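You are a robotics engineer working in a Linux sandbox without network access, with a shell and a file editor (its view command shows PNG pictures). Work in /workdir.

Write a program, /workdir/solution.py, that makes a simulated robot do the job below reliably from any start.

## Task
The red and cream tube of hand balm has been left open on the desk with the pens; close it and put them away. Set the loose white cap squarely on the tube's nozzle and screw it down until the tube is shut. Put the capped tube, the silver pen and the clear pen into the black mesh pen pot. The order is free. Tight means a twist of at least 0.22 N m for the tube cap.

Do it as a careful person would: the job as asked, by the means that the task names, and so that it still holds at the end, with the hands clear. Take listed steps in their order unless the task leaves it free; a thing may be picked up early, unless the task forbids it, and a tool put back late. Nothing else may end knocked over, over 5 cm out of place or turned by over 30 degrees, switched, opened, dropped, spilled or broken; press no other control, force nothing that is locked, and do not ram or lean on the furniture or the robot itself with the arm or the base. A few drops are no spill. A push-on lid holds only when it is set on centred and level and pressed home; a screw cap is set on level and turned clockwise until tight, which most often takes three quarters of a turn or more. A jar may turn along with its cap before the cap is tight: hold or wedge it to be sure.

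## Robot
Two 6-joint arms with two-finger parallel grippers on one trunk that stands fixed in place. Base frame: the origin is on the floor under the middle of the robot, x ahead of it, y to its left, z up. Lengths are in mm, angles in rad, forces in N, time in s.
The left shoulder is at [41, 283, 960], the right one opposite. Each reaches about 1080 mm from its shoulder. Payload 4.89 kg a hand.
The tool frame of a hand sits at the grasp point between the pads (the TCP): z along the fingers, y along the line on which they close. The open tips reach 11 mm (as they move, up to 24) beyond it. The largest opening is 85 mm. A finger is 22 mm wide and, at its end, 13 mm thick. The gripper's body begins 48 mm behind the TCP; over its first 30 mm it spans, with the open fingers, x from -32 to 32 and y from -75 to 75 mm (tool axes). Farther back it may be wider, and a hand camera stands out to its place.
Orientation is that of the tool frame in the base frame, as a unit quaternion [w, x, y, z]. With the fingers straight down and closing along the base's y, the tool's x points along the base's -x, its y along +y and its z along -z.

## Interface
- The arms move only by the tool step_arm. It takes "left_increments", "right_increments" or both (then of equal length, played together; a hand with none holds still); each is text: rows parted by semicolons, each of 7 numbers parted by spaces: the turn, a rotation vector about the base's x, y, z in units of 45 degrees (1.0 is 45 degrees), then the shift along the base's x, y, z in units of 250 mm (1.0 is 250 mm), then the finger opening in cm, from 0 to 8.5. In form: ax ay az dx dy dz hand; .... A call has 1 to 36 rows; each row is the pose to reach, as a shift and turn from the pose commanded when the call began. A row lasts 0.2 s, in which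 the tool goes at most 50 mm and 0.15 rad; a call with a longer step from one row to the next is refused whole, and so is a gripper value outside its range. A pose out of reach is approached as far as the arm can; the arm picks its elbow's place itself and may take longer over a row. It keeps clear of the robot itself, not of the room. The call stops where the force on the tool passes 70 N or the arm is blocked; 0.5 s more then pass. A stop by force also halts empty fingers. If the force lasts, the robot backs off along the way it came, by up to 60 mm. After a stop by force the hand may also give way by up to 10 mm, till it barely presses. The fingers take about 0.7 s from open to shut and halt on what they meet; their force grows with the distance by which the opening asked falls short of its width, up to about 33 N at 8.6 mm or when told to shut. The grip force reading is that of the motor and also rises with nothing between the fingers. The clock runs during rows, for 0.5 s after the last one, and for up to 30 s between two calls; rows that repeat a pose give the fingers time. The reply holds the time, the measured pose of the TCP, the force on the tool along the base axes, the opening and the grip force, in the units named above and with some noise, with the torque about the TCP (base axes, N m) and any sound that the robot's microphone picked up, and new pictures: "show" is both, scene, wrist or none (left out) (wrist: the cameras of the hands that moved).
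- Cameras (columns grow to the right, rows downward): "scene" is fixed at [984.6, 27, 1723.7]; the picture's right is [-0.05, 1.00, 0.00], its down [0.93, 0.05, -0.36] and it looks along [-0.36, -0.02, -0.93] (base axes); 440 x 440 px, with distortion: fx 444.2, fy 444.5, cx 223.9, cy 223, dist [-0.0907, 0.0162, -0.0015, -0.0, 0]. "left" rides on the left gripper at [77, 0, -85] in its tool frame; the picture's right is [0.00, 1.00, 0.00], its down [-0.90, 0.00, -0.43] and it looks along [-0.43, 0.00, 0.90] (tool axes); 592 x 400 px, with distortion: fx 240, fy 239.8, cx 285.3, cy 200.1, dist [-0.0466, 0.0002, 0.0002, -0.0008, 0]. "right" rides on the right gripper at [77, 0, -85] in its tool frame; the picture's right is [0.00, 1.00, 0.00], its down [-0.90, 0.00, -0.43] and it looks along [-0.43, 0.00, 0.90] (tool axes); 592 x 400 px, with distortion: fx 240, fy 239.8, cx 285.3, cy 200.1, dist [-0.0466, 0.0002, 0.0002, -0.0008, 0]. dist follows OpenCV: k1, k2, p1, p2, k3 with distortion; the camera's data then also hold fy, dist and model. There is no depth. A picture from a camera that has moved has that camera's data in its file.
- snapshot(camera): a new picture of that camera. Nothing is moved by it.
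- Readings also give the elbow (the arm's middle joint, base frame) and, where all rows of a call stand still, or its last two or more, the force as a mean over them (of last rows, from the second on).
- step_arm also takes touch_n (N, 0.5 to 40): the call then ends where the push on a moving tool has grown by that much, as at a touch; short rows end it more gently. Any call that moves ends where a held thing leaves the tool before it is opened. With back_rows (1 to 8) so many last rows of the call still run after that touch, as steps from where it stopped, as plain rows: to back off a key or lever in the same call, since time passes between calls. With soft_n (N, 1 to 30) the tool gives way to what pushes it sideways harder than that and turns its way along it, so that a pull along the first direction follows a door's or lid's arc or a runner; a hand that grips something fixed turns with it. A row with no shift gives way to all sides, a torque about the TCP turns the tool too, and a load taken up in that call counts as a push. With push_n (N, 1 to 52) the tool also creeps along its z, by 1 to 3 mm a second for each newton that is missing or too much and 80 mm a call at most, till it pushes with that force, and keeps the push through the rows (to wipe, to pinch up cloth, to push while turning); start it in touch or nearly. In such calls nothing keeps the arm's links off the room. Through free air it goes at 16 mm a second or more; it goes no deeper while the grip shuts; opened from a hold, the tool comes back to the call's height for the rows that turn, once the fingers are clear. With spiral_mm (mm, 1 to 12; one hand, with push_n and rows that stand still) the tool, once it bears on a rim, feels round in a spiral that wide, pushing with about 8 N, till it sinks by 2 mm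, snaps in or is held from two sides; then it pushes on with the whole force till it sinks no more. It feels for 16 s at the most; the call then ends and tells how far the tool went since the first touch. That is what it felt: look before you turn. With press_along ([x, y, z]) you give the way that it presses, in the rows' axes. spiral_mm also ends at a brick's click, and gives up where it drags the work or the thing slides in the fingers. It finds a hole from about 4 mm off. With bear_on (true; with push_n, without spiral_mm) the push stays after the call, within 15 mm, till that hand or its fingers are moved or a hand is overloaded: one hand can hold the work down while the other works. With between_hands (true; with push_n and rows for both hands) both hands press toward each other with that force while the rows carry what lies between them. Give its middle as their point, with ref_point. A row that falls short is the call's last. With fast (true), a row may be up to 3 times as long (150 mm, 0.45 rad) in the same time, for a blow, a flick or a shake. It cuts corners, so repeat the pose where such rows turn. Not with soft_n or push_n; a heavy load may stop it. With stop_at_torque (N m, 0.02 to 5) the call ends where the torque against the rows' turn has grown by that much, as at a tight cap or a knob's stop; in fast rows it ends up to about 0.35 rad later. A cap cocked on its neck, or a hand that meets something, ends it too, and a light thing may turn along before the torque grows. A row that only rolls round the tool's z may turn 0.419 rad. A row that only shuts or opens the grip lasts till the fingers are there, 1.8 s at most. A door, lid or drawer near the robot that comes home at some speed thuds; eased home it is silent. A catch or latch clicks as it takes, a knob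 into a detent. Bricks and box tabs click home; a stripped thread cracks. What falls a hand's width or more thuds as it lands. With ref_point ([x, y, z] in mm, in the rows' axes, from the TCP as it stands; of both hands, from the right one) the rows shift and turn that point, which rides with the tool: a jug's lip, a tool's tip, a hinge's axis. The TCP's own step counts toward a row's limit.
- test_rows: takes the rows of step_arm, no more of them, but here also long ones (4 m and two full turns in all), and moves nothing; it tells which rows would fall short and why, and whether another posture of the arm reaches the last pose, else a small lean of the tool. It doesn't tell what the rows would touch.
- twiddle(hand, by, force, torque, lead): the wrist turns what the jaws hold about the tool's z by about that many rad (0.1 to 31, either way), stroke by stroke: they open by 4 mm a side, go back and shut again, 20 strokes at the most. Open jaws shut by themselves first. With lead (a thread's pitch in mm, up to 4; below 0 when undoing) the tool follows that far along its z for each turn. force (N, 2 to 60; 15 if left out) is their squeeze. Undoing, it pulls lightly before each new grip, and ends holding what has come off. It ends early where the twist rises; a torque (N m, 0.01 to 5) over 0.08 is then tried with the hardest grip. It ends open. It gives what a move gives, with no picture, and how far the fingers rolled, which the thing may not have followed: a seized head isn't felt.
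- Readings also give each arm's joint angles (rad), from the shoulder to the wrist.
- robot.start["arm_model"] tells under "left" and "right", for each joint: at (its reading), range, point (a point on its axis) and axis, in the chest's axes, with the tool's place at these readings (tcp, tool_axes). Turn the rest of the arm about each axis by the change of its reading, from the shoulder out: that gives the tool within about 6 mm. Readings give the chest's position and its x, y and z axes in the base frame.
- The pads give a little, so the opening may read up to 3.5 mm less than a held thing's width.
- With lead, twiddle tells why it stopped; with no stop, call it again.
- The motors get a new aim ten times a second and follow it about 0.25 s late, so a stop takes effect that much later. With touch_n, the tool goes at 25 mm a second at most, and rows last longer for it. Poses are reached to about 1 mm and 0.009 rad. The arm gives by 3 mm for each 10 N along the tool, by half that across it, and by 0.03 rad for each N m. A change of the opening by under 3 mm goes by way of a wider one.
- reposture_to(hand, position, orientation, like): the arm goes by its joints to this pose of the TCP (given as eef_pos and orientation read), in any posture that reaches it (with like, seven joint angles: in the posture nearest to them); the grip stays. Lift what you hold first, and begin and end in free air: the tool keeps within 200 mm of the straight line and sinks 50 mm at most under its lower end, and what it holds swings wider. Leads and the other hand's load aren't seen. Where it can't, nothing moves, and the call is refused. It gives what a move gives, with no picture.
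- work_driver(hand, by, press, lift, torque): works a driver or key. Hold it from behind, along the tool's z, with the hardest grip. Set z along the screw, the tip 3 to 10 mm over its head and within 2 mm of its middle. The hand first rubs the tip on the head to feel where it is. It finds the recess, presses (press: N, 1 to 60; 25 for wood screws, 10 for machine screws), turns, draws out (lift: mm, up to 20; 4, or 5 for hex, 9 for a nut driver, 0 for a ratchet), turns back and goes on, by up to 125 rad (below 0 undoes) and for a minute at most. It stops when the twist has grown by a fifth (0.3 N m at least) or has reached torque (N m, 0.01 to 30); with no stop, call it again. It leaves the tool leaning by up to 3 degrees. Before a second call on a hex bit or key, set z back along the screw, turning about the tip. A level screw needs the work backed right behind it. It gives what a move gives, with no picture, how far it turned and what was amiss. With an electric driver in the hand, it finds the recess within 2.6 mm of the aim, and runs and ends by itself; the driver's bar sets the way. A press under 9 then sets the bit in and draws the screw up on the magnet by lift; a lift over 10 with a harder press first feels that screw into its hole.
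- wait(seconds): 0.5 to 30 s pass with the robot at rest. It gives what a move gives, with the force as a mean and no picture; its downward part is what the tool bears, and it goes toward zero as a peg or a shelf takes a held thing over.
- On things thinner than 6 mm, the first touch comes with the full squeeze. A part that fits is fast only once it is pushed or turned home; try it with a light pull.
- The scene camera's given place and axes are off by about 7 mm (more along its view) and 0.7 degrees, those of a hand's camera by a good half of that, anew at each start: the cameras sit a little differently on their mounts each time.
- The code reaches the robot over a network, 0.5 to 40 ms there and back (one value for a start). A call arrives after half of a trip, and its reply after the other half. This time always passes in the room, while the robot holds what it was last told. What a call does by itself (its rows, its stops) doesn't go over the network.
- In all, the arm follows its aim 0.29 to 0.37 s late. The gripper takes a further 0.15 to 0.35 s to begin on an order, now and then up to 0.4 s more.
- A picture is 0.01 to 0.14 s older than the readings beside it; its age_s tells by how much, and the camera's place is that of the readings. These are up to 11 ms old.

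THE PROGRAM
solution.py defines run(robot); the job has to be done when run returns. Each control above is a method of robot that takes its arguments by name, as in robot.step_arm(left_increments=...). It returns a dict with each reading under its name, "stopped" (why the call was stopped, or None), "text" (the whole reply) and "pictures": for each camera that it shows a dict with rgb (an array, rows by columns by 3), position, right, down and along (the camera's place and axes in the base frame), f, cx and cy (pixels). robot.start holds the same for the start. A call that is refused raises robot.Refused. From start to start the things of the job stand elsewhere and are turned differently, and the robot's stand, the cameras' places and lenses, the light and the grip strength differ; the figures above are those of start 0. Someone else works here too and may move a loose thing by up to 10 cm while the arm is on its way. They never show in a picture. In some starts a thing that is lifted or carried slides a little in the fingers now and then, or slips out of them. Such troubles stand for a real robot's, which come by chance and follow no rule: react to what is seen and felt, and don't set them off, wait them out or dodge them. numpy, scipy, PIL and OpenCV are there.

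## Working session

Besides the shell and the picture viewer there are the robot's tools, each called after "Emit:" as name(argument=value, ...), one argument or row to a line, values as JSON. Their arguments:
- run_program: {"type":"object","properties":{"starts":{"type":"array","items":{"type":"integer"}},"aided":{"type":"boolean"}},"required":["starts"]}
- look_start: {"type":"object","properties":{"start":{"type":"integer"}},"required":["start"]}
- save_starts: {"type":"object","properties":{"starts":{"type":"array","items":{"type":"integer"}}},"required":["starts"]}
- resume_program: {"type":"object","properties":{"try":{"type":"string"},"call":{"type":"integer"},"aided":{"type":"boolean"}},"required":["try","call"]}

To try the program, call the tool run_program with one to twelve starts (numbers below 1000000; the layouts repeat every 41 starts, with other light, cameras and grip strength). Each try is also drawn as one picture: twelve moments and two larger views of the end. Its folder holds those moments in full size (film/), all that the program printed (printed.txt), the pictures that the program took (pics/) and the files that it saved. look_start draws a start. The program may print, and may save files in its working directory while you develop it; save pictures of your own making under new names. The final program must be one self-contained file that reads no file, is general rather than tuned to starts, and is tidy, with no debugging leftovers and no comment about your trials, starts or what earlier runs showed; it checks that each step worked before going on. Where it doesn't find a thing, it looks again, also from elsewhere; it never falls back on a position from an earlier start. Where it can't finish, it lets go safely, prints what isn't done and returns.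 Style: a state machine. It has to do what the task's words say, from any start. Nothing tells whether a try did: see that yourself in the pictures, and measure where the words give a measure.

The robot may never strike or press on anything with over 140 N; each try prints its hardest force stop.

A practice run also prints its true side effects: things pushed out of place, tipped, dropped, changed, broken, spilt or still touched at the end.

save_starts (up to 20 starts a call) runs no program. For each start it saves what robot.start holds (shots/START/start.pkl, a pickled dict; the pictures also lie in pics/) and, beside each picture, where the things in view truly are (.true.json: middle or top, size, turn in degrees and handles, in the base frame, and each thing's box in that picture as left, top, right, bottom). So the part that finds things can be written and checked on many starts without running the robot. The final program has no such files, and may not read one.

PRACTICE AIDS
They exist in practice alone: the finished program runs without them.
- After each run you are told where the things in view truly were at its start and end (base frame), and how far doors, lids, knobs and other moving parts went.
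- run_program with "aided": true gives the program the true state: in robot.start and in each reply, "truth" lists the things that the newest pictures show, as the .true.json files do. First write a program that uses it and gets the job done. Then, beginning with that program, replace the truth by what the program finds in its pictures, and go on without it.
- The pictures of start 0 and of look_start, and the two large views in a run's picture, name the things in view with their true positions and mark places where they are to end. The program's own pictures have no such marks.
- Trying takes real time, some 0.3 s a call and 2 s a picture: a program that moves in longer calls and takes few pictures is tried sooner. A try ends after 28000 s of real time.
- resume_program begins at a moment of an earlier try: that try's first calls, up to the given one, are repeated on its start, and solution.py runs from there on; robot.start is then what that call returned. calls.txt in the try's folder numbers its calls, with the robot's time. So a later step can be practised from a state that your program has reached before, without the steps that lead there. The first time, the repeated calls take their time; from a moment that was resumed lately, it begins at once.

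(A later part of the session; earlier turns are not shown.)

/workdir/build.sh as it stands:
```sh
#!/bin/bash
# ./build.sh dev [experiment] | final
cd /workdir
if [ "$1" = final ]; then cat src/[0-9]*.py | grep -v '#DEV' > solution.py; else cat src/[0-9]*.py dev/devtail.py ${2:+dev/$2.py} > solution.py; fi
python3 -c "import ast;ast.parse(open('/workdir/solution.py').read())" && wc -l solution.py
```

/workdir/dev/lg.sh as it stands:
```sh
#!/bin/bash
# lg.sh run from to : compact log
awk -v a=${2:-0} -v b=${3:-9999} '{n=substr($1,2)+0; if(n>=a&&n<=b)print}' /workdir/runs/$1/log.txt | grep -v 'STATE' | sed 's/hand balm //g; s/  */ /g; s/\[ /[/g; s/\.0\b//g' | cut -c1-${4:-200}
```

```bash
cd /workdir; ./build.sh dev
```

```text
2252 solution.py
```

Emit:
run_program(
  starts=[86,123,124,125,127,131,132,138],
  aided=true,
)

```text
start 86: the program ran to its end; ended at 1098 s after 547 calls; force stops 0; side effects: none; picture: runs/034_start86/film.png
truly, at the start (base frame, mm): hand balm tube middle [849.0, 43.0, 759.0], turned -1.0 degrees; pen pot middle [921.0, -220.0, 802.0], turned 49.0 degrees; silver pen middle [927.0, -100.0, 758.0], turned 24.0 degrees; clear pen middle [969.0, 30.0, 758.0], turned -89.0 degrees; tube cap middle [820.0, 130.0, 760.0], turned -90.0 degrees
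truly, at the end (base frame, mm): hand balm tube middle [910.0, -209.0, 799.0], turned 49.0 degrees; pen pot middle [921.0, -220.0, 802.0], turned 49.0 degrees; silver pen middle [928.0, -238.0, 822.0], turned -85.0 degrees; clear pen middle [904.0, -240.0, 830.0], turned -132.0 degrees
truly, parts that move: volume knob turns from 0 (shut) to 270 (open) degrees: 0 at the start, 0 to 0 on the way, 0 at the end; mic gain knob turns from 0 (shut) to 270 (open) degrees: 0 at the start, 0 to 0 on the way, 0 at the end; monitor screen turns from 0 (shut) to 16 (open) degrees: -0 at the start, -0 to -0 on the way, -0 at the end; laptop second ctrl key slides from 0 (shut) to 1 (open) mm: -0 at the start, -0 to -0 on the way, -0 at the end; line gain knob turns from 0 (shut) to 270 (open) degrees: 0 at the start, 0 to 0 on the way, 0 at the end; laptop fn key slides from 0 (shut) to 1 (open) mm: -0 at the start, -0 to -0 on the way, -0 at the end; laptop second shift key slides from 0 (shut) to 1 (open) mm: -0 at the start, -0 to -0 on the way, -0 at the end; laptop second alt key slides from 0 (shut) to 1 (open) mm: -0 at the start, -0 to -0 on the way, -0 at the end
Setback: the right hand was stopped: stopped in row 21 (right hand): the held thing left the tool; the commanded pose is now the measured one.
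Setback: the left hand was stopped: stopped in row 7 (left hand): the held thing left the tool; the commanded pose is now the measured one.
Setback: the right hand was stopped: stopped in row 14 (right hand): the held thing left the tool; the commanded pose is now the measured one.
Setback: the left fingers missed the pen.
Setback: the right hand was stopped: stopped in row 7 (right hand): the held thing left the tool; the commanded pose is now the measured one.
Done: the shut tube and both pens are in the pot.

start 123: the program ran to its end; ended at 489 s after 240 calls; force stops 0; side effects: none; picture: runs/034_start123/film.png
truly, at the start (base frame, mm): hand balm tube middle [799.0, 143.0, 759.0], turned -1.0 degrees; pen pot middle [724.0, -132.0, 802.0], turned 34.0 degrees; silver pen middle [827.0, 35.0, 758.0], turned -35.0 degrees; clear pen middle [932.0, 59.0, 758.0], turned 109.0 degrees; bench side speaker power button middle [972.0, -271.0, 968.0], slid to -0.0 (shut 0.0, open 2.0)
truly, at the end (base frame, mm): hand balm tube middle [740.0, -142.0, 799.0], turned 57.0 degrees; pen pot middle [726.0, -133.0, 802.0], turned 32.0 degrees; silver pen middle [747.0, -121.0, 824.0], turned 27.0 degrees; clear pen middle [726.0, -106.0, 830.0], turned 87.0 degrees; tube cap middle [746.0, -146.0, 852.0], turned 6.0 degrees
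truly, parts that move: bench side speaker power button slides from 0 (shut) to 2 (open) mm: -0 at the start, -0 to -0 on the way, -0 at the end; volume knob turns from 0 (shut) to 270 (open) degrees: 0 at the start, 0 to 0 on the way, 0 at the end; mic gain knob turns from 0 (shut) to 270 (open) degrees: 0 at the start, 0 to 0 on the way, 0 at the end; line gain knob turns from 0 (shut) to 270 (open) degrees: 0 at the start, 0 to 0 on the way, 0 at the end; monitor screen turns from 0 (shut) to 16 (open) degrees: -0 at the start, -0 to -0 on the way, -0 at the end; mouse click button slides from 0 (shut) to 1 (open) mm: -0 at the start, -0 to -0 on the way, -0 at the end; monitor brighter button slides from 0 (shut) to 2 (open) mm: -0 at the start, -0 to -0 on the way, -0 at the end; monitor power button slides from 0 (shut) to 2 (open) mm: -0 at the start, -0 to -0 on the way, -0 at the end
Done: the shut tube and both pens are in the pot.

start 124: the program ran to its end; ended at 880 s after 432 calls; force stops 0; side effects: none; picture: runs/034_start124/film.png
truly, at the start (base frame, mm): hand balm tube middle [799.0, 93.0, 759.0], turned -1.0 degrees; pen pot middle [793.0, -30.0, 802.0], turned -168.0 degrees; silver pen middle [882.0, -87.0, 758.0], turned 109.0 degrees; clear pen middle [917.0, 131.0, 758.0], turned 89.0 degrees; bench side speaker power button middle [972.0, -321.0, 968.0], slid to -0.0 (shut 0.0, open 2.0); grey laptop lid middle [807.0, -450.0, 770.0], turned to -0.0 degrees (shut 0.0, open 105.0)
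truly, at the end (base frame, mm): hand balm tube middle [801.0, -46.0, 799.0], turned 34.0 degrees; pen pot middle [794.0, -33.0, 802.0], turned -170.0 degrees; silver pen middle [777.0, -14.0, 824.0], turned 146.0 degrees; clear pen middle [820.0, -31.0, 830.0], turned -11.0 degrees
truly, parts that move: bench side speaker power button slides from 0 (shut) to 2 (open) mm: -0 at the start, -0 to -0 on the way, -0 at the end; grey laptop lid turns from 0 (shut) to 105 (open) degrees: -0 at the start, -0 to -0 on the way, -0 at the end; volume knob turns from 0 (shut) to 270 (open) degrees: 0 at the start, 0 to 0 on the way, 0 at the end; mic gain knob turns from 0 (shut) to 270 (open) degrees: 0 at the start, 0 to 0 on the way, 0 at the end; line gain knob turns from 0 (shut) to 270 (open) degrees: 0 at the start, 0 to 0 on the way, 0 at the end; monitor screen turns from 0 (shut) to 16 (open) degrees: -0 at the start, -0 to -0 on the way, -0 at the end; mouse click button slides from 0 (shut) to 1 (open) mm: -0 at the start, -0 to -0 on the way, -0 at the end; clear pen button slides from 0 (shut) to 4 (open) mm: -0 at the start, -0 to -0 on the way, -0 at the end
Setback: the tube has slipped out.
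Setback: the left hand was stopped: stopped in row 8 (left hand): the held thing left the tool; the commanded pose is now the measured one.
Setback: the right hand was stopped: stopped in row 10 (right hand): the held thing left the tool; the commanded pose is now the measured one.
Setback: the left hand was stopped: stopped in row 7 (left hand): the held thing left the tool; the commanded pose is now the measured one.
Setback: the right hand was stopped: stopped in row 15 (right hand): the held thing left the tool; the commanded pose is now the measured one.
Setback: the right hand was stopped: stopped in row 9 (right hand): the held thing left the tool; the commanded pose is now the measured one.
Done: the shut tube and both pens are in the pot.

start 125: the program ran to its end; ended at 735 s after 345 calls; force stops 0; side effects: none; picture: runs/034_start125/film.png
truly, at the start (base frame, mm): hand balm tube middle [849.0, 93.0, 759.0], turned -1.0 degrees; pen pot middle [801.0, -143.0, 802.0], turned -121.0 degrees; silver pen middle [920.0, -58.0, 758.0], turned -90.0 degrees; clear pen middle [1003.0, -29.0, 758.0], turned 36.0 degrees
truly, at the end (base frame, mm): hand balm tube middle [818.0, -158.0, 799.0], turned 49.0 degrees; pen pot middle [803.0, -148.0, 802.0], turned -123.0 degrees; silver pen middle [815.0, -131.0, 819.0], turned -13.0 degrees; clear pen middle [822.0, -143.0, 830.0], turned -3.0 degrees; tube cap middle [823.0, -162.0, 852.0], turned -3.0 degrees
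truly, parts that move: volume knob turns from 0 (shut) to 270 (open) degrees: 0 at the start, 0 to 0 on the way, 0 at the end; mic gain knob turns from 0 (shut) to 270 (open) degrees: 0 at the start, 0 to 0 on the way, 0 at the end; line gain knob turns from 0 (shut) to 270 (open) degrees: 0 at the start, 0 to 0 on the way, 0 at the end; monitor screen turns from 0 (shut) to 16 (open) degrees: -0 at the start, -0 to -0 on the way, -0 at the end; monitor dimmer button slides from 0 (shut) to 2 (open) mm: -0 at the start, -0 to -0 on the way, -0 at the end; monitor brighter button slides from 0 (shut) to 2 (open) mm: -0 at the start, -0 to -0 on the way, -0 at the end; laptop second ctrl key slides from 0 (shut) to 1 (open) mm: -0 at the start, -0 to -0 on the way, -0 at the end; silver pen button slides from 0 (shut) to 4 (open) mm: -0 at the start, -0 to -0 on the way, -0 at the end
Setback: the right hand was stopped: stopped in row 5 (right hand): the held thing left the tool; the commanded pose is now the measured one.
Setback: the right hand was stopped: stopped in row 7 (right hand): the held thing left the tool; the commanded pose is now the measured one.
Setback: the fingers met something over the pen.
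Setback: the right hand was stopped: stopped in row 7 (right hand): the held thing left the tool; the commanded pose is now the measured one.
Done: the shut tube and both pens are in the pot.

start 127: the program ran to its end; ended at 643 s after 320 calls; force stops 0; side effects: none; picture: runs/034_start127/film.png
truly, at the start (base frame, mm): hand balm tube middle [849.0, 43.0, 759.0], turned -1.0 degrees; pen pot middle [921.0, -220.0, 802.0], turned 49.0 degrees; silver pen middle [927.0, -100.0, 758.0], turned 24.0 degrees; clear pen middle [969.0, 30.0, 758.0], turned -89.0 degrees; grey laptop lid middle [857.0, -500.0, 770.0], turned to -0.0 degrees (shut 0.0, open 105.0)
truly, at the end (base frame, mm): hand balm tube middle [911.0, -210.0, 799.0], turned -128.0 degrees; pen pot middle [921.0, -220.0, 802.0], turned 49.0 degrees; silver pen middle [929.0, -244.0, 824.0], turned -68.0 degrees; clear pen middle [950.0, -219.0, 838.0], turned 175.0 degrees
truly, parts that move: grey laptop lid turns from 0 (shut) to 105 (open) degrees: -0 at the start, -0 to -0 on the way, -0 at the end; volume knob turns from 0 (shut) to 270 (open) degrees: 0 at the start, 0 to 0 on the way, 0 at the end; mic gain knob turns from 0 (shut) to 270 (open) degrees: 0 at the start, 0 to 0 on the way, 0 at the end; monitor screen turns from 0 (shut) to 16 (open) degrees: -0 at the start, -0 to -0 on the way, -0 at the end; laptop second ctrl key slides from 0 (shut) to 1 (open) mm: -0 at the start, -0 to -0 on the way, -0 at the end; line gain knob turns from 0 (shut) to 270 (open) degrees: 0 at the start, 0 to 0 on the way, 0 at the end; laptop fn key slides from 0 (shut) to 1 (open) mm: -0 at the start, -0 to -0 on the way, -0 at the end; laptop second shift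 key slides from 0 (shut) to 1 (open) mm: -0 at the start, -0 to -0 on the way, -0 at the end
Setback: the left hand was stopped: stopped in row 9 (left hand): the held thing left the tool; the commanded pose is now the measured one.
Setback: the pot is no longer where it was.
Done: the shut tube and both pens are in the pot.

start 131: the program ran to its end; ended at 1069 s after 530 calls; force stops 0; side effects: none; picture: runs/034_start131/film.png
truly, at the start (base frame, mm): hand balm tube middle [899.0, 93.0, 759.0], turned -1.0 degrees; pen pot middle [858.0, -27.0, 802.0], turned -51.0 degrees; silver pen middle [970.0, -58.0, 758.0], turned -90.0 degrees; clear pen middle [1022.0, -10.0, 758.0], turned -80.0 degrees; tube cap middle [870.0, 180.0, 760.0], turned -90.0 degrees
truly, at the end (base frame, mm): hand balm tube middle [812.0, -102.0, 798.0], turned -143.0 degrees; pen pot middle [809.0, -93.0, 802.0], turned -51.0 degrees; silver pen middle [834.0, -102.0, 825.0], turned -7.0 degrees; clear pen middle [806.0, -66.0, 830.0], turned 107.0 degrees
truly, parts that move: volume knob turns from 0 (shut) to 270 (open) degrees: 0 at the start, 0 to 0 on the way, 0 at the end; mic gain knob turns from 0 (shut) to 270 (open) degrees: 0 at the start, 0 to 0 on the way, 0 at the end; line gain knob turns from 0 (shut) to 270 (open) degrees: 0 at the start, 0 to 0 on the way, 0 at the end; monitor screen turns from 0 (shut) to 16 (open) degrees: -0 at the start, -0 to -0 on the way, -0 at the end; laptop second ctrl key slides from 0 (shut) to 1 (open) mm: -0 at the start, -0 to -0 on the way, -0 at the end; laptop fn key slides from 0 (shut) to 1 (open) mm: -0 at the start, -0 to -0 on the way, -0 at the end; laptop second shift key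 slides from 0 (shut) to 1 (open) mm: -0 at the start, -0 to -0 on the way, -0 at the end; silver pen button slides from 0 (shut) to 4 (open) mm: -0 at the start, -0 to -0 on the way, -0 at the end
Setback: the left hand was stopped: stopped in row 8 (left hand): the held thing left the tool; the commanded pose is now the measured one.
Setback: the right hand was stopped: stopped in row 7 (right hand): the held thing left the tool; the commanded pose is now the measured one.
Setback: the left hand was stopped: stopped in row 16 (left hand): the held thing left the tool; the commanded pose is now the measured one.
Setback: the right hand was stopped: stopped in row 10 (right hand): the held thing left the tool; the commanded pose is now the measured one.
Done: the shut tube and both pens are in the pot.

start 132: the program ran to its end; ended at 574 s after 278 calls; force stops 0; side effects: none; picture: runs/034_start132/film.png
truly, at the start (base frame, mm): hand balm tube middle [799.0, 93.0, 759.0], turned -1.0 degrees; pen pot middle [785.0, -136.0, 802.0], turned 157.0 degrees; silver pen middle [912.0, -148.0, 758.0], turned -84.0 degrees; clear pen middle [956.0, 36.0, 758.0], turned 68.0 degrees; tube cap middle [770.0, 180.0, 760.0], turned -90.0 degrees
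truly, at the end (base frame, mm): hand balm tube middle [801.0, -137.0, 799.0], turned 82.0 degrees; pen pot middle [785.0, -136.0, 802.0], turned 157.0 degrees; silver pen middle [770.0, -116.0, 824.0], turned 122.0 degrees; clear pen middle [796.0, -160.0, 830.0], turned -47.0 degrees; tube cap middle [809.0, -138.0, 852.0], turned 4.0 degrees
truly, parts that move: volume knob turns from 0 (shut) to 270 (open) degrees: 0 at the start, 0 to 0 on the way, 0 at the end; mic gain knob turns from 0 (shut) to 270 (open) degrees: 0 at the start, 0 to 0 on the way, 0 at the end; line gain knob turns from 0 (shut) to 270 (open) degrees: 0 at the start, 0 to 0 on the way, 0 at the end; monitor screen turns from 0 (shut) to 16 (open) degrees: -0 at the start, -0 to -0 on the way, -0 at the end; monitor dimmer button slides from 0 (shut) to 2 (open) mm: -0 at the start, -0 to -0 on the way, -0 at the end; mouse click button slides from 0 (shut) to 1 (open) mm: -0 at the start, -0 to -0 on the way, -0 at the end; bench side speaker power button slides from 0 (shut) to 2 (open) mm: -0 at the start, -0 to -0 on the way, -0 at the end; laptop second ctrl key slides from 0 (shut) to 1 (open) mm: -0 at the start, -0 to -0 on the way, -0 at the end
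Setback: the left hand was stopped: stopped in row 7 (left hand): the held thing left the tool; the commanded pose is now the measured one.
Done: the shut tube and both pens are in the pot.

start 138: the program ran to its end; ended at 435 s after 198 calls; force stops 0; side effects: none; picture: runs/034_start138/film.png
truly, at the start (base frame, mm): hand balm tube middle [799.0, 43.0, 759.0], turned -1.0 degrees; pen pot middle [690.0, -49.0, 802.0], turned -39.0 degrees; silver pen middle [866.0, -57.0, 758.0], turned -102.0 degrees; clear pen middle [925.0, 38.0, 758.0], turned 90.0 degrees; tube cap middle [770.0, 130.0, 760.0], turned -90.0 degrees; laptop space key middle [790.0, 468.0, 766.0], slid to -0.0 (shut 0.0, open 1.0); laptop second alt key middle [837.0, 415.0, 766.0], slid to -0.0 (shut 0.0, open 1.0); laptop fn key middle [856.0, 394.0, 766.0], slid to -0.0 (shut 0.0, open 1.0)
truly, at the end (base frame, mm): hand balm tube middle [707.0, -49.0, 799.0], turned 91.0 degrees; pen pot middle [691.0, -49.0, 802.0], turned -40.0 degrees; silver pen middle [707.0, -67.0, 823.0], turned -11.0 degrees; clear pen middle [696.0, -38.0, 821.0], turned 29.0 degrees; silver pen button middle [728.0, -71.0, 892.0], slid to -0.0 (shut 0.0, open 4.0); tube cap middle [715.0, -49.0, 852.0], turned 39.0 degrees; clear pen button middle [734.0, -18.0, 887.0], slid to -0.0 (shut 0.0, open 4.0)
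truly, parts that move: laptop space key slides from 0 (shut) to 1 (open) mm: -0 at the start, -0 to -0 on the way, -0 at the end; laptop second alt key slides from 0 (shut) to 1 (open) mm: -0 at the start, -0 to -0 on the way, -0 at the end; laptop fn key slides from 0 (shut) to 1 (open) mm: -0 at the start, -0 to -0 on the way, -0 at the end; volume knob turns from 0 (shut) to 270 (open) degrees: 0 at the start, 0 to 0 on the way, 0 at the end; monitor screen turns from 0 (shut) to 16 (open) degrees: -0 at the start, -0 to -0 on the way, -0 at the end; mic gain knob turns from 0 (shut) to 270 (open) degrees: 0 at the start, 0 to 0 on the way, 0 at the end; laptop second ctrl key slides from 0 (shut) to 1 (open) mm: -0 at the start, -0 to -0 on the way, -0 at the end; line gain knob turns from 0 (shut) to 270 (open) degrees: 0 at the start, 0 to 0 on the way, 0 at the end
Setback: the right hand was stopped: stopped in row 14 (right hand): the held thing left the tool; the commanded pose is now the measured one.
Done: the shut tube and both pens are in the pot.
```

```bash
cd /workdir/dev; grep -h -E "stroke|twist 0" ../runs/034_*/log.txt | cut -c1-140; echo; ./lg.sh 034_start127 225 300 210 | grep -v "touch\|grip\|again"; python3 rep.py 034_start127 225 320; echo; python3 rep.py 034_start131 | grep "pot@"; grep -E "nudge" ../runs/034_start131/log.txt | cut -c1-200
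```

```text
[116 238s] stroke 33 stopped in row 5 (right hand): the torque grew by the amount asked; th 0.06 24.00 15.60 True
[252 519s] stroke 33 stopped in row 5 (right hand): the torque grew by the amount asked; th 0.06 24.10 15.20 True
[112 240s] stroke 33 stopped in row 10 (right hand): the torque grew by the amount asked; t 0.21 24.20 15.20 True
[139 278s] stroke 33 stopped in row 4 (right hand): the torque grew by the amount asked; th 0.02 23.80 15.40 True
[490 975s] stroke 33 stopped in row 4 (right hand): the torque grew by the amount asked; th 0.03 24.10 15.80 True
[132 269s] stroke 33 stopped in row 12 (right hand): the torque grew by the amount asked; t 0.24 23.60 15.20 True
[87 195s] stroke 33 stopped in row 11 (right hand): the torque grew by the amount asked; t 0.22 24.00 14.80 True
[509 1012s] stroke 33 stopped in row 4 (right hand): the torque grew by the amount asked; th 0.03 24.10 15.00 True

[234 466s] seen <pot [920.5 -218.8 752.9] ax 0/0 s 0.79> <pen [925. 17.5 757.4] ax 84/90 s 0.45 L153> []
[237 474s] pen <pen [926.4 27.7 757.4] ax -95/90 s 1.00 L160> -0.70153785
[237 474s] take right ([921.4 -28.5 779. ] z 85/26 x 85)
[253 503s] stow right ([938.8 -204.3 895.5] z -44/56 x 150) 110.00
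[258 510s] pot <pot [920.5 -218.8 752.9] ax 0/0 s 0.79> <pot [919.9 -219.4 752.9] ax 0/0 s 0.40> [0, 0, 0.37]
[258 510s] PRINT Setback: the pot is no longer where it was.
[272 539s] seen <pot [920.6 -218.5 752.9] ax 0/0 s 0.79> <pen [833.4 -243. 757.4] ax 92/90 s 0.42 L153> []
[274 545s] pen <pen [835.4 -237.2 757.4] ax 90/90 s 1.00 L160> 0.15594888
[274 545s] take right ([835.6 -175.3 777.9] z -90/42 x -90)
[287 566s] stow right ([937.2 -226.1 912.8] z 24/38 x -163) 99.00
[292 572s] pot <pot [920.6 -218.5 752.9] ax 0/0 s 0.79> <pot [920.7 -218.6 752.9] ax 0/0 s 0.76> [0.94, 0, 0.61]
[294 579s] lowered [0.2 -0.4 -0.2]
[298 588s] seen <pot [920.5 -218.9 752.9] ax 0/0 s 0.79> []
234 s clear@[926  31 758]y-95t0
256 s clear in right err[2.4 0.2 1. ] tilt 84/11
257 l clear in right err[2.4 0.2 1. ] tilt 84/11
258 r clear in right err[2.4 0.2 1. ] tilt 84/11
272 s clear@[ 835 -235  758]y-90t60
290 s clear in right err[-1.9  0.3 -1.6] tilt 88/11
291 l clear in right err[-1.9  0.3 -1.6] tilt 88/11
292 r clear in right err[-1.9  0.3 -1.6] tilt 88/11
298 s clear@[ 950 -219  838]y175t86

1 s tube@[899  93 759]y-1t82; pot@[858 -27 802]y-51t0; silver@[970 -58 758]y-90t0; clear@[1022  -10  758]y-80t0; cap@[870 180 760]y-90t0
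59 l pot@[809 -93 802]y-51t0
```

```bash
cd /workdir; ls; wc -l src/*.py; grep -n "pot_has_moved" -n src/*.py
```

```text
build.sh
dev
pics
runs
shots
solution.py
src
src_bak_1507
src_bak_1745
start0
summ.py
   124 src/00_head.py
   151 src/10_view.py
   200 src/30_room.py
   105 src/40_arm.py
   245 src/45_move.py
   201 src/50_find.py
   225 src/55_fit.py
   362 src/60_plan.py
   590 src/70_job.py
  2203 total
src/70_job.py:298:        if self.pot_has_moved() or arm.feel(-HOVER * Z, 3.0, step=4.0):
src/70_job.py:498:            if self.pot_has_moved():
src/70_job.py:512:    def pot_has_moved(self):
```

```bash
cd /workdir; cat src/70_job.py
```

```text
# ---------------------------------------------------------------------------------------------------- the job

class Job:
    """The state machine. Each state is a method that does one step, checks it and returns the next state."""
    PATIENCE = 45               # so many setbacks are made good before the job is given up
    STUCK, HOPELESS = 3, 8      # after so much trouble at one place a thing is moved elsewhere, or left for later

    def __init__(self, robot):
        self.body = Body(robot)
        self.left, self.right = self.body.left, self.body.right
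        self.room = self.planner = None
        self.surveyed = self.searched = False
        self.setbacks = self.searches = 0
        self.pot_place = None       # where the pot stood before the robot moved it
        self.pot_map = None         # how the scene camera last showed it
        self.fallen = None          # a pen or the shut tube that has just slipped out
        self.target = None          # the thing that is being worked on, as it lay on the desk
        self.plan = None            # what one state has planned for the next
        self.troubles = []          # the targets of past setbacks and shifts

    def run(self):
        state = self.survey
        while state:
            log("STATE", state.__name__)  #DEV
            try:
                state = state()
            except (Setback, ValueError, cv2.error) as setback:     # the last two come of a useless picture
                print(f"Setback: {setback}.")
                self.setbacks += 1
                self.troubles += [self.target] if self.target else []
                self.target = None
                state = self.recover if self.setbacks <= self.PATIENCE else self.give_up

    def trouble_at(self, thing):
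        return sum(past.kind == thing.kind and flat_distance(past.p, thing.p) < 25 for past in self.troubles)

    # ------------------------------------------------------------------------------------------ looking

    def survey(self):
        """Place the furniture, and calibrate all three cameras on the desk's grain."""
        body = self.body
        self.room = body.room = Room(find_desk([body.view("scene")], DESK_HEIGHT))
        self.planner = Planner(body)
        self.send_home()
        views, middle = [], self.room.origin * [1, 0, 1] + 150 * X
        slants = (15, 0, 0, 0), (25, 0, 70, 0), (25, 0, -70, 0), (35, 20, 0, 0), (5, -10, 20, 110)
        for arm, side in ((self.left, 1), (self.right, -1)):
            for tilt, lean, roll, back in slants:
                axes = turn(X, -lean * side) @ turn(Y, -tilt) @ DOWN @ turn(Z, roll * side)
                eye = middle + [-back, 60 * side, 0] - 320 * axes @ unit([-0.16, 0, 1])
                arm.go(Pose(eye - axes @ CAMERA, axes))
                views.append(body.view(arm.name))
            arm.go(arm.home)
        hands = [0] * len(slants) + [1] * len(slants)
        body.mounts["left"], body.mounts["right"], height, misfit = calibrate(views, hands, middle, DESK_HEIGHT)
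        if misfit > 0.6:
            raise Setback("the hand cameras don't agree on the desk")
        scene = body.view("scene")
        body.mounts["scene"] = align_scene(scene, views[::2], np.r_[middle[:2], height])
        self.room.origin = find_desk([scene] + views[::len(slants)], height)
        self.surveyed = True
        log("calibrated", body.mounts, self.room.origin, misfit)  #DEV
        return self.look

    def send_home(self):
        for arm in sorted((self.left, self.right), key=lambda arm: -arm.pose.p[2]):
            if not arm.load:
                arm.go(arm.home)

    def view_from(self, stance):
        self.clear_for(stance.arm)
        stance.arm.go(stance.pose)
        return self.body.view(stance.arm.name)

    def overviews(self, scene):
        """Pictures of the desk, each with the square it covers: the scene camera's, then the hands' from all over."""
        room = self.room
        yield scene, room.origin + [200, 40, 0], 480
        for x, y in ((120, -280), (290, -100), (120, 0), (290, 120), (120, 210), (170, 380)):
            place = room.origin + [x, y, 0]
            for stance in itertools.islice(self.planner.lookouts(place, 340), 1):
                yield self.view_from(stance), place, 220

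    def look(self, everywhere=False):
        """Find the pot and what is still on the desk."""
        room, pot = self.room, None
        self.send_home()
        self.target, room.things, room.wary, scene = None, [], True, self.body.view("scene")
        for view, centre, half in self.overviews(scene):
            pot = pot or self.find_pot(view, centre, half)
            if pot:
                self.check_catch(scene)
                view.hide([room.pot_hull()])
                room.things += spot_things(view, room, centre, half)
                if not room.missing() and not everywhere:
                    break
        log("seen", room.pot, *room.things, room.missing())  #DEV
        if not pot:
            raise Setback("the pot is not to be seen")
        return self.choose

    def find_pot(self, view, centre, half):
        pot = spot_pot(view, self.room, centre, half, 2.5)
        if pot:
            known = self.room.pot
            if not known or flat_distance(pot.p, known.p) > 20 and self.astray(pot):    # someone else has moved it
                self.pot_place = pot.p
            self.room.update(known, pot)
        return pot

    def check_catch(self, scene):
        """Count a thing that has slipped out as put away if it is seen to have fallen into the pot."""
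        before, self.pot_map = self.pot_map, Map(scene, self.room.pot.at(70.0), 56, 2.0)
        if self.fallen and shows_more(before, self.pot_map):
            log("caught", self.fallen)  #DEV
            self.room.stowed.append(self.planner.in_pot(self.fallen, bearing(self.fallen.axis), 15, 0))
        self.fallen = None

    def astray(self, pot):
        return flat_distance(pot.p, self.pot_place) > POT_PLAY + 6

    def search(self):
        """Go over the whole desk before the end. If something isn't done, give it a fresh start."""
        self.searches += 1
        if self.undone() and self.searches < 3:
            self.troubles, self.room.phantoms = [], []
        state = self.look(everywhere=True)
        self.searched = True
        return state

    def choose(self):
        """Decide on the next step from what is on the desk: the tube, then the pens, but what gives trouble last."""
        room, steps = self.room, []
        for tube in room.find("tube"):
            if self.trouble_at(tube) < self.HOPELESS:
                steps += [(tube, self.reach_tube)] if tube.capped else [(c, self.inspect_cap) for c in room.find("cap")]
        pens = sorted(room.find("pen"), key=lambda pen: pen.p[0] - 400 * min(pen.score, 0.3))
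        steps += [(pen, self.inspect_pen) for pen in pens]
        steps = [step for step in steps if self.trouble_at(step[0]) < self.HOPELESS]
        things, attempt = [thing for thing, _ in steps], self.trouble_at(room.pot)
        if self.astray(room.pot) and attempt < self.HOPELESS and not any(map(self.trouble_at, things)):
            self.plan = self.planner.nudging(self.pot_place, (10, 30), things, attempt)
            if self.plan:
                self.target = room.pot
                return self.nudge_pot
        if steps:
            self.target, state = min(steps, key=lambda step: self.trouble_at(step[0]) // self.STUCK)
            self.searched = False
            return state
        return self.finish if self.searched and (self.searches > 2 or not self.undone()) else self.search

    def not_there(self, rough):
        self.room.phantoms.append(rough)
        return Setback(f"a close look shows no {rough.kind} where one seemed to be")

    def inspect_cap(self):
        """Look at the cap from close by, and again from a side if need be, to learn which way up it is."""
        room, planner, rough = self.room, self.planner, self.target
        cap, way, views, sights = rough, -Z, [], []
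        for _ in range(3):
            fresh = (stance for stance in planner.lookouts(cap.p, 170, [cap.p], way)
                     if all(angle_between(cap.p - stance.pose.apply(CAMERA), sight) > 25 for sight in sights))
            for stance in itertools.islice(fresh, 1):
                views.append(self.view_from(stance))
                sights.append(cap.p - views[-1].pose.p)
            cap = fit_cap(cap, views) if views else cap
            faced = face_cap(cap, views)
            log("cap", cap, faced, face_cap.debug[-2:], truth(self.body))  #DEV
            if cap.score < 0.55:
                raise self.not_there(rough)
            if faced and (len(views) > 1 or angle_between(sights[0], -Z) < 20):
                break
            way = (np.copysign(1, cap.axis[0]) * cap.axis if cap.lies else X) - Z
        self.target = cap = faced or cap
        room.update(rough, cap)
        if cap.upright and planner.cap_grasps(cap) and self.trouble_at(cap) < self.STUCK:
            return self.reach_tube
        self.plan = not cap.upright and planner.shifting(cap, planner.cap_in_reach, self.trouble_at(cap), righting=True)
        return self.shift if self.plan else self.prepare_shift(cap, planner.cap_in_reach)

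    def reach_tube(self):
        self.target = tube = self.room.find("tube")[0]
        if self.planner.tube_in_reach(tube) and self.trouble_at(tube) < self.STUCK:
            return self.take_tube
        return self.prepare_shift(tube, self.planner.tube_in_reach)

    def inspect_pen(self):
        """Look at the pen from close by, to learn where its ends are and which of them is the tip."""
        room, planner, rough = self.room, self.planner, self.target
        if not planner.pen_in_view(rough):
            return self.prepare_shift(rough, planner.pen_in_view)
        for stance in itertools.islice(planner.pen_lookouts(rough), 0, 9, 4):
            pen = measure_pen(rough, self.view_from(stance))
            log("pen", pen, measure_pen.debug[1] if pen else None)  #DEV
            if pen:
                room.update(rough, pen)
                self.target, self.plan = pen, self.trouble_at(pen) < self.STUCK and planner.pen_grasp(pen)
                return self.take_pen if self.plan else self.prepare_shift(pen, planner.pen_in_reach)
        raise self.not_there(rough)

    def look_again(self, thing, arm):
        """The thing as the hand's camera shows it from over the grasp."""
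        view = self.body.view(arm.name)
        seen = fit_pen_line(thing, view, 5.0) if thing.kind == "pen" else fit_on_desk(thing, [view])
        log("again", thing, seen)  #DEV
        if seen.score < (0.4 if thing.kind == "cap" else 0.6):      # the hand's shadow can hide half of the cap
            raise Setback(f"the {thing.kind} is no longer where it was")
        self.room.update(thing, seen)
        return seen

    # ------------------------------------------------------------------------------------------ handling

    def clear_for(self, arm):
        if not arm.other.load:
            arm.other.go(arm.other.home)

    def pick(self, stance, thing):
        """Come down on a planned grasp, feel for the desk, grip, lift and check the grip."""
        arm, room = stance.arm, self.room
        self.clear_for(arm)
        arm.grip = stance.opening
        arm.go(stance.pose.shifted(HOVER * Z))
        seen = self.look_again(thing, arm)
        if not thing.lies:
            pose = stance.pose.shifted(seen.p - thing.p)
        else:
            pose = seen.pose @ thing.pose.inverse() @ stance.pose
        arm.slide(pose.shifted(26 * Z))
        arm.settle(pose.shifted(26 * Z))
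        if arm.feel(-20 * Z, 4.0, step=5.0):
            raise Setback(f"the fingers met something over the {thing.kind}")
        arm.feel(-11 * Z, 3.0, step=1.2)
        log("touch", arm.pose.p - pose.p)  #DEV
        if arm.pose.p[2] > pose.p[2] + 4.5:
            raise Setback(f"the fingers met something beside the {thing.kind}")
        low, high = WIDTH[thing.kind]
        growth = (tip_reach((low + high) / 2) - tip_reach(stance.opening)) * -pose.z[2]
        arm.settle(Pose(np.r_[pose.p[:2], arm.pose.p[2] + growth + 0.6], pose.R), 0.4)
        arm.clasp(stance.load.moved(pose @ stance.load.pose), (low, high))
        arm.rest = arm.pose
        room.take(seen)
        arm.slide(arm.pose.shifted(HOVER * Z), 10.0)
        arm.check_grip()

    def set_down(self, stance):
        """Lower the load onto the desk until it touches, let it go and lift the hand off."""
        arm = stance.arm
        arm.go(stance.pose.shifted(HOVER * Z))
        arm.check_grip()
        arm.slide(stance.pose.shifted(14 * Z), 10.0)
        arm.feel(-20 * Z, 3.0, step=1.5)
        arm.slide(arm.pose.shifted(0.8 * Z))
        thing = arm.held
        arm.release(stance.opening)
        arm.slide(arm.pose.shifted(HOVER * Z), 12.0)
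        self.room.update(None, thing)

    def prepare_shift(self, thing, wanted):
        """Plan to move the thing until it is as wanted or at least nearer, or else what keeps the hands from it."""
        planner = self.planner

        def better(moved):
            return self.trouble_at(moved) < 2 and wanted(moved)

        def nearer(moved):
            return moved.p[0] < thing.p[0] - 30 and any(planner.loose_grasps(moved))

        for target, test in itertools.chain([(thing, better), (thing, nearer)], planner.blockers(thing)):
            attempt = self.trouble_at(target)
            self.plan = attempt < self.HOPELESS and planner.shifting(target, test, attempt)
            if self.plan:
                self.target = target
                return self.shift
        if flat_distance(thing.p, self.room.pot.p) < 250:
            self.plan = planner.nudging(self.pot_place, (POT_PLAY, 70, 100), [thing], self.trouble_at(thing), thing)
        if not self.plan:
            self.troubles += [thing] * self.HOPELESS
            raise Setback(f"the {thing.kind} can't be reached")
        return self.nudge_pot

    def shift(self):
        """Move or turn a thing so that it can be taken in the way that its next step needs."""
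        up, down = self.plan
        log("shift", up.arm.name, up.pose, down.pose)  #DEV
        self.pick(up, self.target)
        self.set_down(down)
        self.troubles.append(self.target)
        return self.look

    def nudge_pot(self):
        """Pinch the pot's rim and move the pot out of the way of a grasp, or back to its place."""
        stance, shift = self.plan
        arm = stance.arm
        log("nudge", arm.name, stance.pose, shift)  #DEV
        self.clear_for(arm)
        arm.grip = stance.opening
        arm.go(stance.pose.shifted(HOVER * Z))
        if self.pot_has_moved() or arm.feel(-HOVER * Z, 3.0, step=4.0):
            raise Setback("the fingers did not get over the pot's rim")
        arm.fingers(0.0)
        log("pinch", arm.opening)  #DEV
        arm.slide(arm.pose.shifted(3 * Z), 2.0)
        arm.slide(arm.pose.shifted(shift), 5.0)
        arm.feel(-4 * Z, 2.0, step=1.0)
        arm.fingers(stance.opening)
        arm.slide(arm.pose.shifted(HOVER * Z), 10.0)
        self.room.update(self.room.pot, self.room.pot.moved(self.room.pot.pose.shifted(shift)))
        self.troubles.append(self.target)
        return self.look

    # ------------------------------------------------------------------------------------------ the tube

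    def take_tube(self):
        left = self.left
        self.pick(self.planner.tube_grasp(self.target), self.target)
        if not left.load.capped:
            return self.take_cap
        self.plan = next(self.planner.stations(left.load), None)
        if not self.plan:
            raise Setback("there is no room to hold the tube up")
        left.go(self.plan[0].pose)
        return self.meet

    def take_cap(self):
        self.target = cap = self.room.find("cap")[0]
        plan = self.planner.capping(cap, self.left.load)
        if not plan and self.room.wary:
            self.room.wary = False
            return self.take_cap
        if not plan:
            raise Setback("there is no room to bring the cap and the tube together")
        wait, stance, *self.plan = plan
        log("capping", wait.pose, stance.pose, self.plan[0].pose, self.plan[1])  #DEV
        self.left.go(wait.pose)
        self.pick(stance, cap)
        return self.meet

    def meet(self):
        """Hold the tube up under the right hand, and measure from two sides how it sits in the fingers."""
        left, right, (station, over) = self.left, self.right, self.plan
        right.go(over)
        left.go(station.pose)
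        right.slide(self.planner.over_nozzle(left.held, left.pose, SIDE_LOOK, sideways=True))
        side = self.body.view("right")
        side.hide(balls=right.held.balls() if right.load else ())
        self.measure_tube([self.body.view("left"), side])
        return self.set_cap if right.load else self.screw

    def measure_tube(self, views):
        self.left.check_grip()
        tube = fit_outline(self.left.held, views, self.left.pose.R, [5, 1, 4, 2, 6, 2], aloft=True)
        log("tube in hand", self.left.load, self.left.pose.inverse() @ tube.pose, tube.score)  #DEV
        if tube.score < 0.4:
            raise Setback("the tube doesn't sit right in the fingers")
        self.left.hold(tube)

    def cap_over_nozzle(self, height, aside=(0, 0)):
        """The right hand's pose that has the cap square on the tube's axis, with its rim at this place on it."""
        tube, cap = self.left.held, self.right.load
        level = self.planner.over_nozzle(tube, self.left.pose, height) @ cap.pose
        middle = tube.pose.apply([*aside, height + CAP_HEIGHT / 2])
        return Pose(middle, frame(tube.axis, level.R[:, 0])) @ cap.pose.inverse()

    def set_cap(self):
        """Set the cap on the nozzle. It is on when it is felt to rest on the thread, below the nozzle's top."""
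        left, right = self.left, self.right
        right.slide(self.cap_over_nozzle(NOZZLE_TOP + 25))
        right.slide(self.cap_over_nozzle(NOZZLE_TOP + 10), 8.0)
        right.check_grip()
        cap = fit_outline(right.held, [self.body.view("left"), self.body.view("right")], right.pose.R,
                          [4, 0.1, 4, 0.3, 1, 0], aloft=True)
        log("cap in hand", right.load, right.pose.inverse() @ cap.pose, cap.score)  #DEV
        if cap.score < 0.3:
            raise Setback("the cap doesn't sit right in the fingers")
        right.hold(cap)
        for aside in ((0, 0), (0, 2.2), (0, -2.2), (2.2, 0), (-2.2, 0), (0, 4), (0, -4)):
            right.settle(self.cap_over_nozzle(NOZZLE_TOP + 3, aside))
            log("pre", rim_height(right.held, left.held), truth(self.body))  #DEV
            touched = right.feel(-10 * left.held.axis, 3.0, step=0.8)
            log("set", touched, rim_height(right.held, left.held), truth(self.body), self.body.readings["right_wrist_force"])  #DEV
            if touched and rim_height(right.held, left.held) < (NOZZLE_TOP + CAP_SET_ON) / 2 + 0.3:
                return self.screw
            right.slide(right.pose.shifted(9 * left.held.axis))
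        raise Setback("the cap would not go onto the nozzle")

    def run_down(self):
        """Turn the cap clockwise with light fingers, stroke by stroke, until the twist rises. They end open."""
        self.right.load, self.right.grip = None, AROUND_CAP
        for _ in range(2):
            stopped = self.body.call("twiddle", hand="right", by=7.0, force=15, torque=SNUG, lead=PITCH)["stopped"]
            log("twiddle", stopped, self.body.readings.get("fingers rolled"), self.body.readings.get("strokes"), self.left.opening, truth(self.body))  #DEV
            self.left.check_grip()
            if stopped:
                break

    def around_cap(self, height, sideways=False):
        """Bring the open right fingers down beside the cap, to this far over its rim."""
        self.right.settle(self.planner.over_nozzle(self.left.held, self.left.pose, CAP_SHUT + height, sideways))

    def screw(self):
        """Run the cap down the thread until it is snug, and see that it has gone all the way."""
        left, right = self.left, self.right
        if not right.load:
            right.fingers(40.0)
            self.around_cap(25)
            self.around_cap(3)
        self.body.view("left")  #DEV
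        left.load.capped = True
        self.run_down()
        self.around_cap(8)
        views = [self.body.view("left"), self.body.view("right")]
        self.measure_tube(views)
        rim = measure_rim(left.held, views[:1], aloft=True)
        if not rim:
            raise Setback("the cap is not on the tube")
        return self.regrip if rim < (CAP_SHUT + CAP_SET_ON) / 2 else self.unscrew

    def unscrew(self):
        """Take off a cap that has stuck half way, so that it can be set on anew."""
        left, right = self.left, self.right
        self.around_cap(5)
        self.body.call("twiddle", hand="right", by=-9.0, force=25, lead=-PITCH)
        log("unscrew", self.body.reply["text"][:300], truth(self.body))  #DEV
        if right.opening < 2 * CAP_RADIUS + 3:
            right.grip, left.load.capped = 0.0, False
            middle = right.pose.apply([0, 0, tip_reach(2 * CAP_RADIUS) - 5])
            right.hold(cap_on(left.held).moved(Pose(middle, left.held.pose.R)))
            right.slide(right.pose.shifted(20 * left.held.axis), 5.0)
        raise Setback("the cap has stuck before the tube was shut")

    def take_over(self, sideways=False):
        """The right hand takes the tube by its cap, and the left one opens."""
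        left, right = self.left, self.right
        self.around_cap(5, sideways)
        right.clasp(left.held, WIDTH["cap"])
        right.rest = Pose(right.load.under() + 85 * Z, frame(tilted(0, 50), Z))
        left.release(OPENING["tube"])

    def regrip(self):
        """Give the tube a quarter turn in the left hand: held by its flat sides, it can't turn along with the cap."""
        left, right, tube = self.left, self.right, self.left.held
        self.take_over(sideways=True)
        right.settle(self.planner.over_nozzle(self.planner.flat_gripped(tube, left.pose), left.pose, CAP_SHUT + 5))
        right.check_grip()
        left.clasp(right.held, WIDTH["flat"])
        return self.tighten

    def tighten(self):
        """Turn the cap slowly with the hardest grip until the twist is ample, or is enough when the fingers slip."""
        left, right = self.left, self.right
        self.body.view("left")  #DEV
        right.release(AROUND_CAP)
        for reach in (33, 26, 19, 30, 23, 15):
            self.around_cap(5)
            right.fingers(0.0)
            stroke = [right.pose.nudged([0, 0, 0, 0, 0, angle]) for angle in np.arange(1.5, reach + 1, 1.5)]
            stopped = right.play(stroke, stop_at_torque=TIGHT + 0.06) or ""
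            tight = "torque grew" in stopped or self.twist() > TIGHT + 0.012
            log("stroke", reach, stopped[:70], turned(right.pose.R, stroke[0].R), right.opening, left.opening, tight)  #DEV
            right.fingers(AROUND_CAP)
            left.check_grip()
            if tight:
                return self.pass_tube
        raise Setback("the cap did not get tight")

    def twist(self):
        """The clockwise twist on the cap, as a mean of what both wrists feel at rest."""
        replies = [self.body.call("wait", seconds=0.5) for _ in range(8)]
        torques = [np.subtract(reply["left_ft_torque"], reply["right_ft_torque"]) / 2 for reply in replies]
        log("twist", f"{np.mean(torques, 0) @ self.right.pose.z:.3f}")  #DEV
        return np.mean(torques, 0) @ self.right.pose.z

    def pass_tube(self):
        left = self.left
        self.take_over()
        left.slide(left.pose.shifted(-WITHDRAW * left.pose.z))
        left.go(left.home)
        return self.stow

    # ------------------------------------------------------------------------------------------ the pot

    def take_pen(self):
        log("take", self.plan.arm.name, self.plan.pose)  #DEV
        self.pick(self.plan, self.target)
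        return self.stow

    def stow(self):
        """Lower what the hand holds into the pot and let it go there."""
        room, arm, blocked = self.room, self.left if self.left.load else self.right, []
        for _ in range(4):
            plan = self.planner.stowing(arm, arm.load, blocked)
            if not plan:
                raise Setback("the pot can't be reached")
            stance, entry = plan
            log("stow", arm.name, stance.pose, entry)  #DEV
            arm.go(stance.pose.shifted(entry * Z), room.stowed)
            arm.check_grip()
            if self.pot_has_moved():
                continue
            if not arm.feel(-(entry - 15) * Z, 3.0, step=5.0):
                arm.feel(-15 * Z, 3.0, step=1.5)
            log("lowered", arm.pose.p - stance.pose.p)  #DEV
            if arm.pose.p[2] < stance.pose.p[2] + 35:
                room.stowed.append(arm.held)
                arm.release(stance.opening)
                arm.slide(arm.pose.shifted(70 * Z), 12.0)
                return self.look
            blocked.append(arm.held.axis * [1, 1, 0])
            arm.slide(stance.pose.shifted(entry * Z))
        raise Setback("something is in the way in the pot")

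    def pot_has_moved(self):
        room, views = self.room, [self.body.view(camera) for camera in ("scene", "left", "right")]
        for view, arm in itertools.product(views, (self.left, self.right)):
            view.hide(balls=arm.held.balls() if arm.load else ())
        before, pot = room.pot, fit_on_desk(room.pot, views)
        log("pot", room.pot, pot, [round(fit_on_desk(room.pot, [v]).score, 2) for v in views])  #DEV
        if pot.score < 0.4 or flat_distance(pot.p, before.p) > 4:
            if not any(self.find_pot(view, before.p, 180) for view in views):
                raise Setback("the pot is no longer where it was")
        return flat_distance(room.pot.p, before.p) > 4

    # ------------------------------------------------------------------------------------------ the end

    def recover(self):
        if not self.surveyed:
            return self.survey
        self.empty_hands()
        return self.look

    def empty_hands(self):
        """Back the hands off, put down what they still hold, and send them home."""
        self.body.call("wait", seconds=1.0)
        for arm in (self.right, self.left):
            if not arm.holds:
                if arm.load and (arm.load.capped or arm.load.kind == "pen"):
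                    self.fallen = arm.held
                arm.release(max(arm.grip, min(arm.opening + 14, 85), 24))
            self.back_off(arm)
        for last_resort, arm in itertools.product((False, True), (self.right, self.left)):
            stance = arm.load and self.planner.laying(arm)
            if stance:
                self.set_down(stance)
            elif arm.load and last_resort:
                arm.feel((self.room.desk - arm.pose.p[2]) * Z, 3.0, step=4.0)
                arm.release(OPENING[arm.load.kind])
                self.back_off(arm)
            if not arm.load and (last_resort or arm.route(arm.stance(), arm.home)):
                arm.go(arm.home)

    @staticmethod
    def back_off(arm):
        """Lift a hand off whatever it is at."""
        def gap(stance):
            return min(stance.gap(beside=arm.other.stance().balls()), arm.MARGIN)

        if gap(arm.stance()) < arm.MARGIN:
            best = max((arm.stance().shifted(way) for way in (HOVER * Z, 110 * Z, -HOVER * arm.pose.z)), key=gap)
            arm.play(arm.line(arm.pose, best.pose, 10.0), touch_n=15)

    def undone(self):
        if not self.surveyed:
            return ["the desk could not be surveyed"]
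        room, stowed = self.room, [thing.kind for thing in self.room.stowed]
        faults = {"the tube is not shut": not any(thing.capped for thing in room.things + room.stowed),
                  "the tube is not in the pot": room.find("tube") or "tube" not in stowed,
                  "not both pens are in the pot": room.find("pen") or stowed.count("pen") < 2,
                  "the pot is not back in its place": room.pot and self.astray(room.pot)}
        return [fault for fault, applies in faults.items() if applies]

    def finish(self):
        self.send_home()
        for stance in itertools.islice(self.planner.lookouts(self.room.pot.p + 80 * Z, 220), 0, 1):  #DEV
            stance.arm.go(stance.pose); self.body.view(stance.arm.name); stance.arm.go(stance.arm.home)  #DEV
        self.report()

    def give_up(self):
        """Let go safely, as far as that can be done."""
        for _ in range(3 * self.surveyed):
            with contextlib.suppress(Setback):
                self.empty_hands()
        self.report()

    def report(self):
        undone = self.undone()
        print(f"Not done: {'; '.join(undone)}." if undone else "Done: the shut tube and both pens are in the pot.")


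def run(robot):
    Job(robot).run()
```

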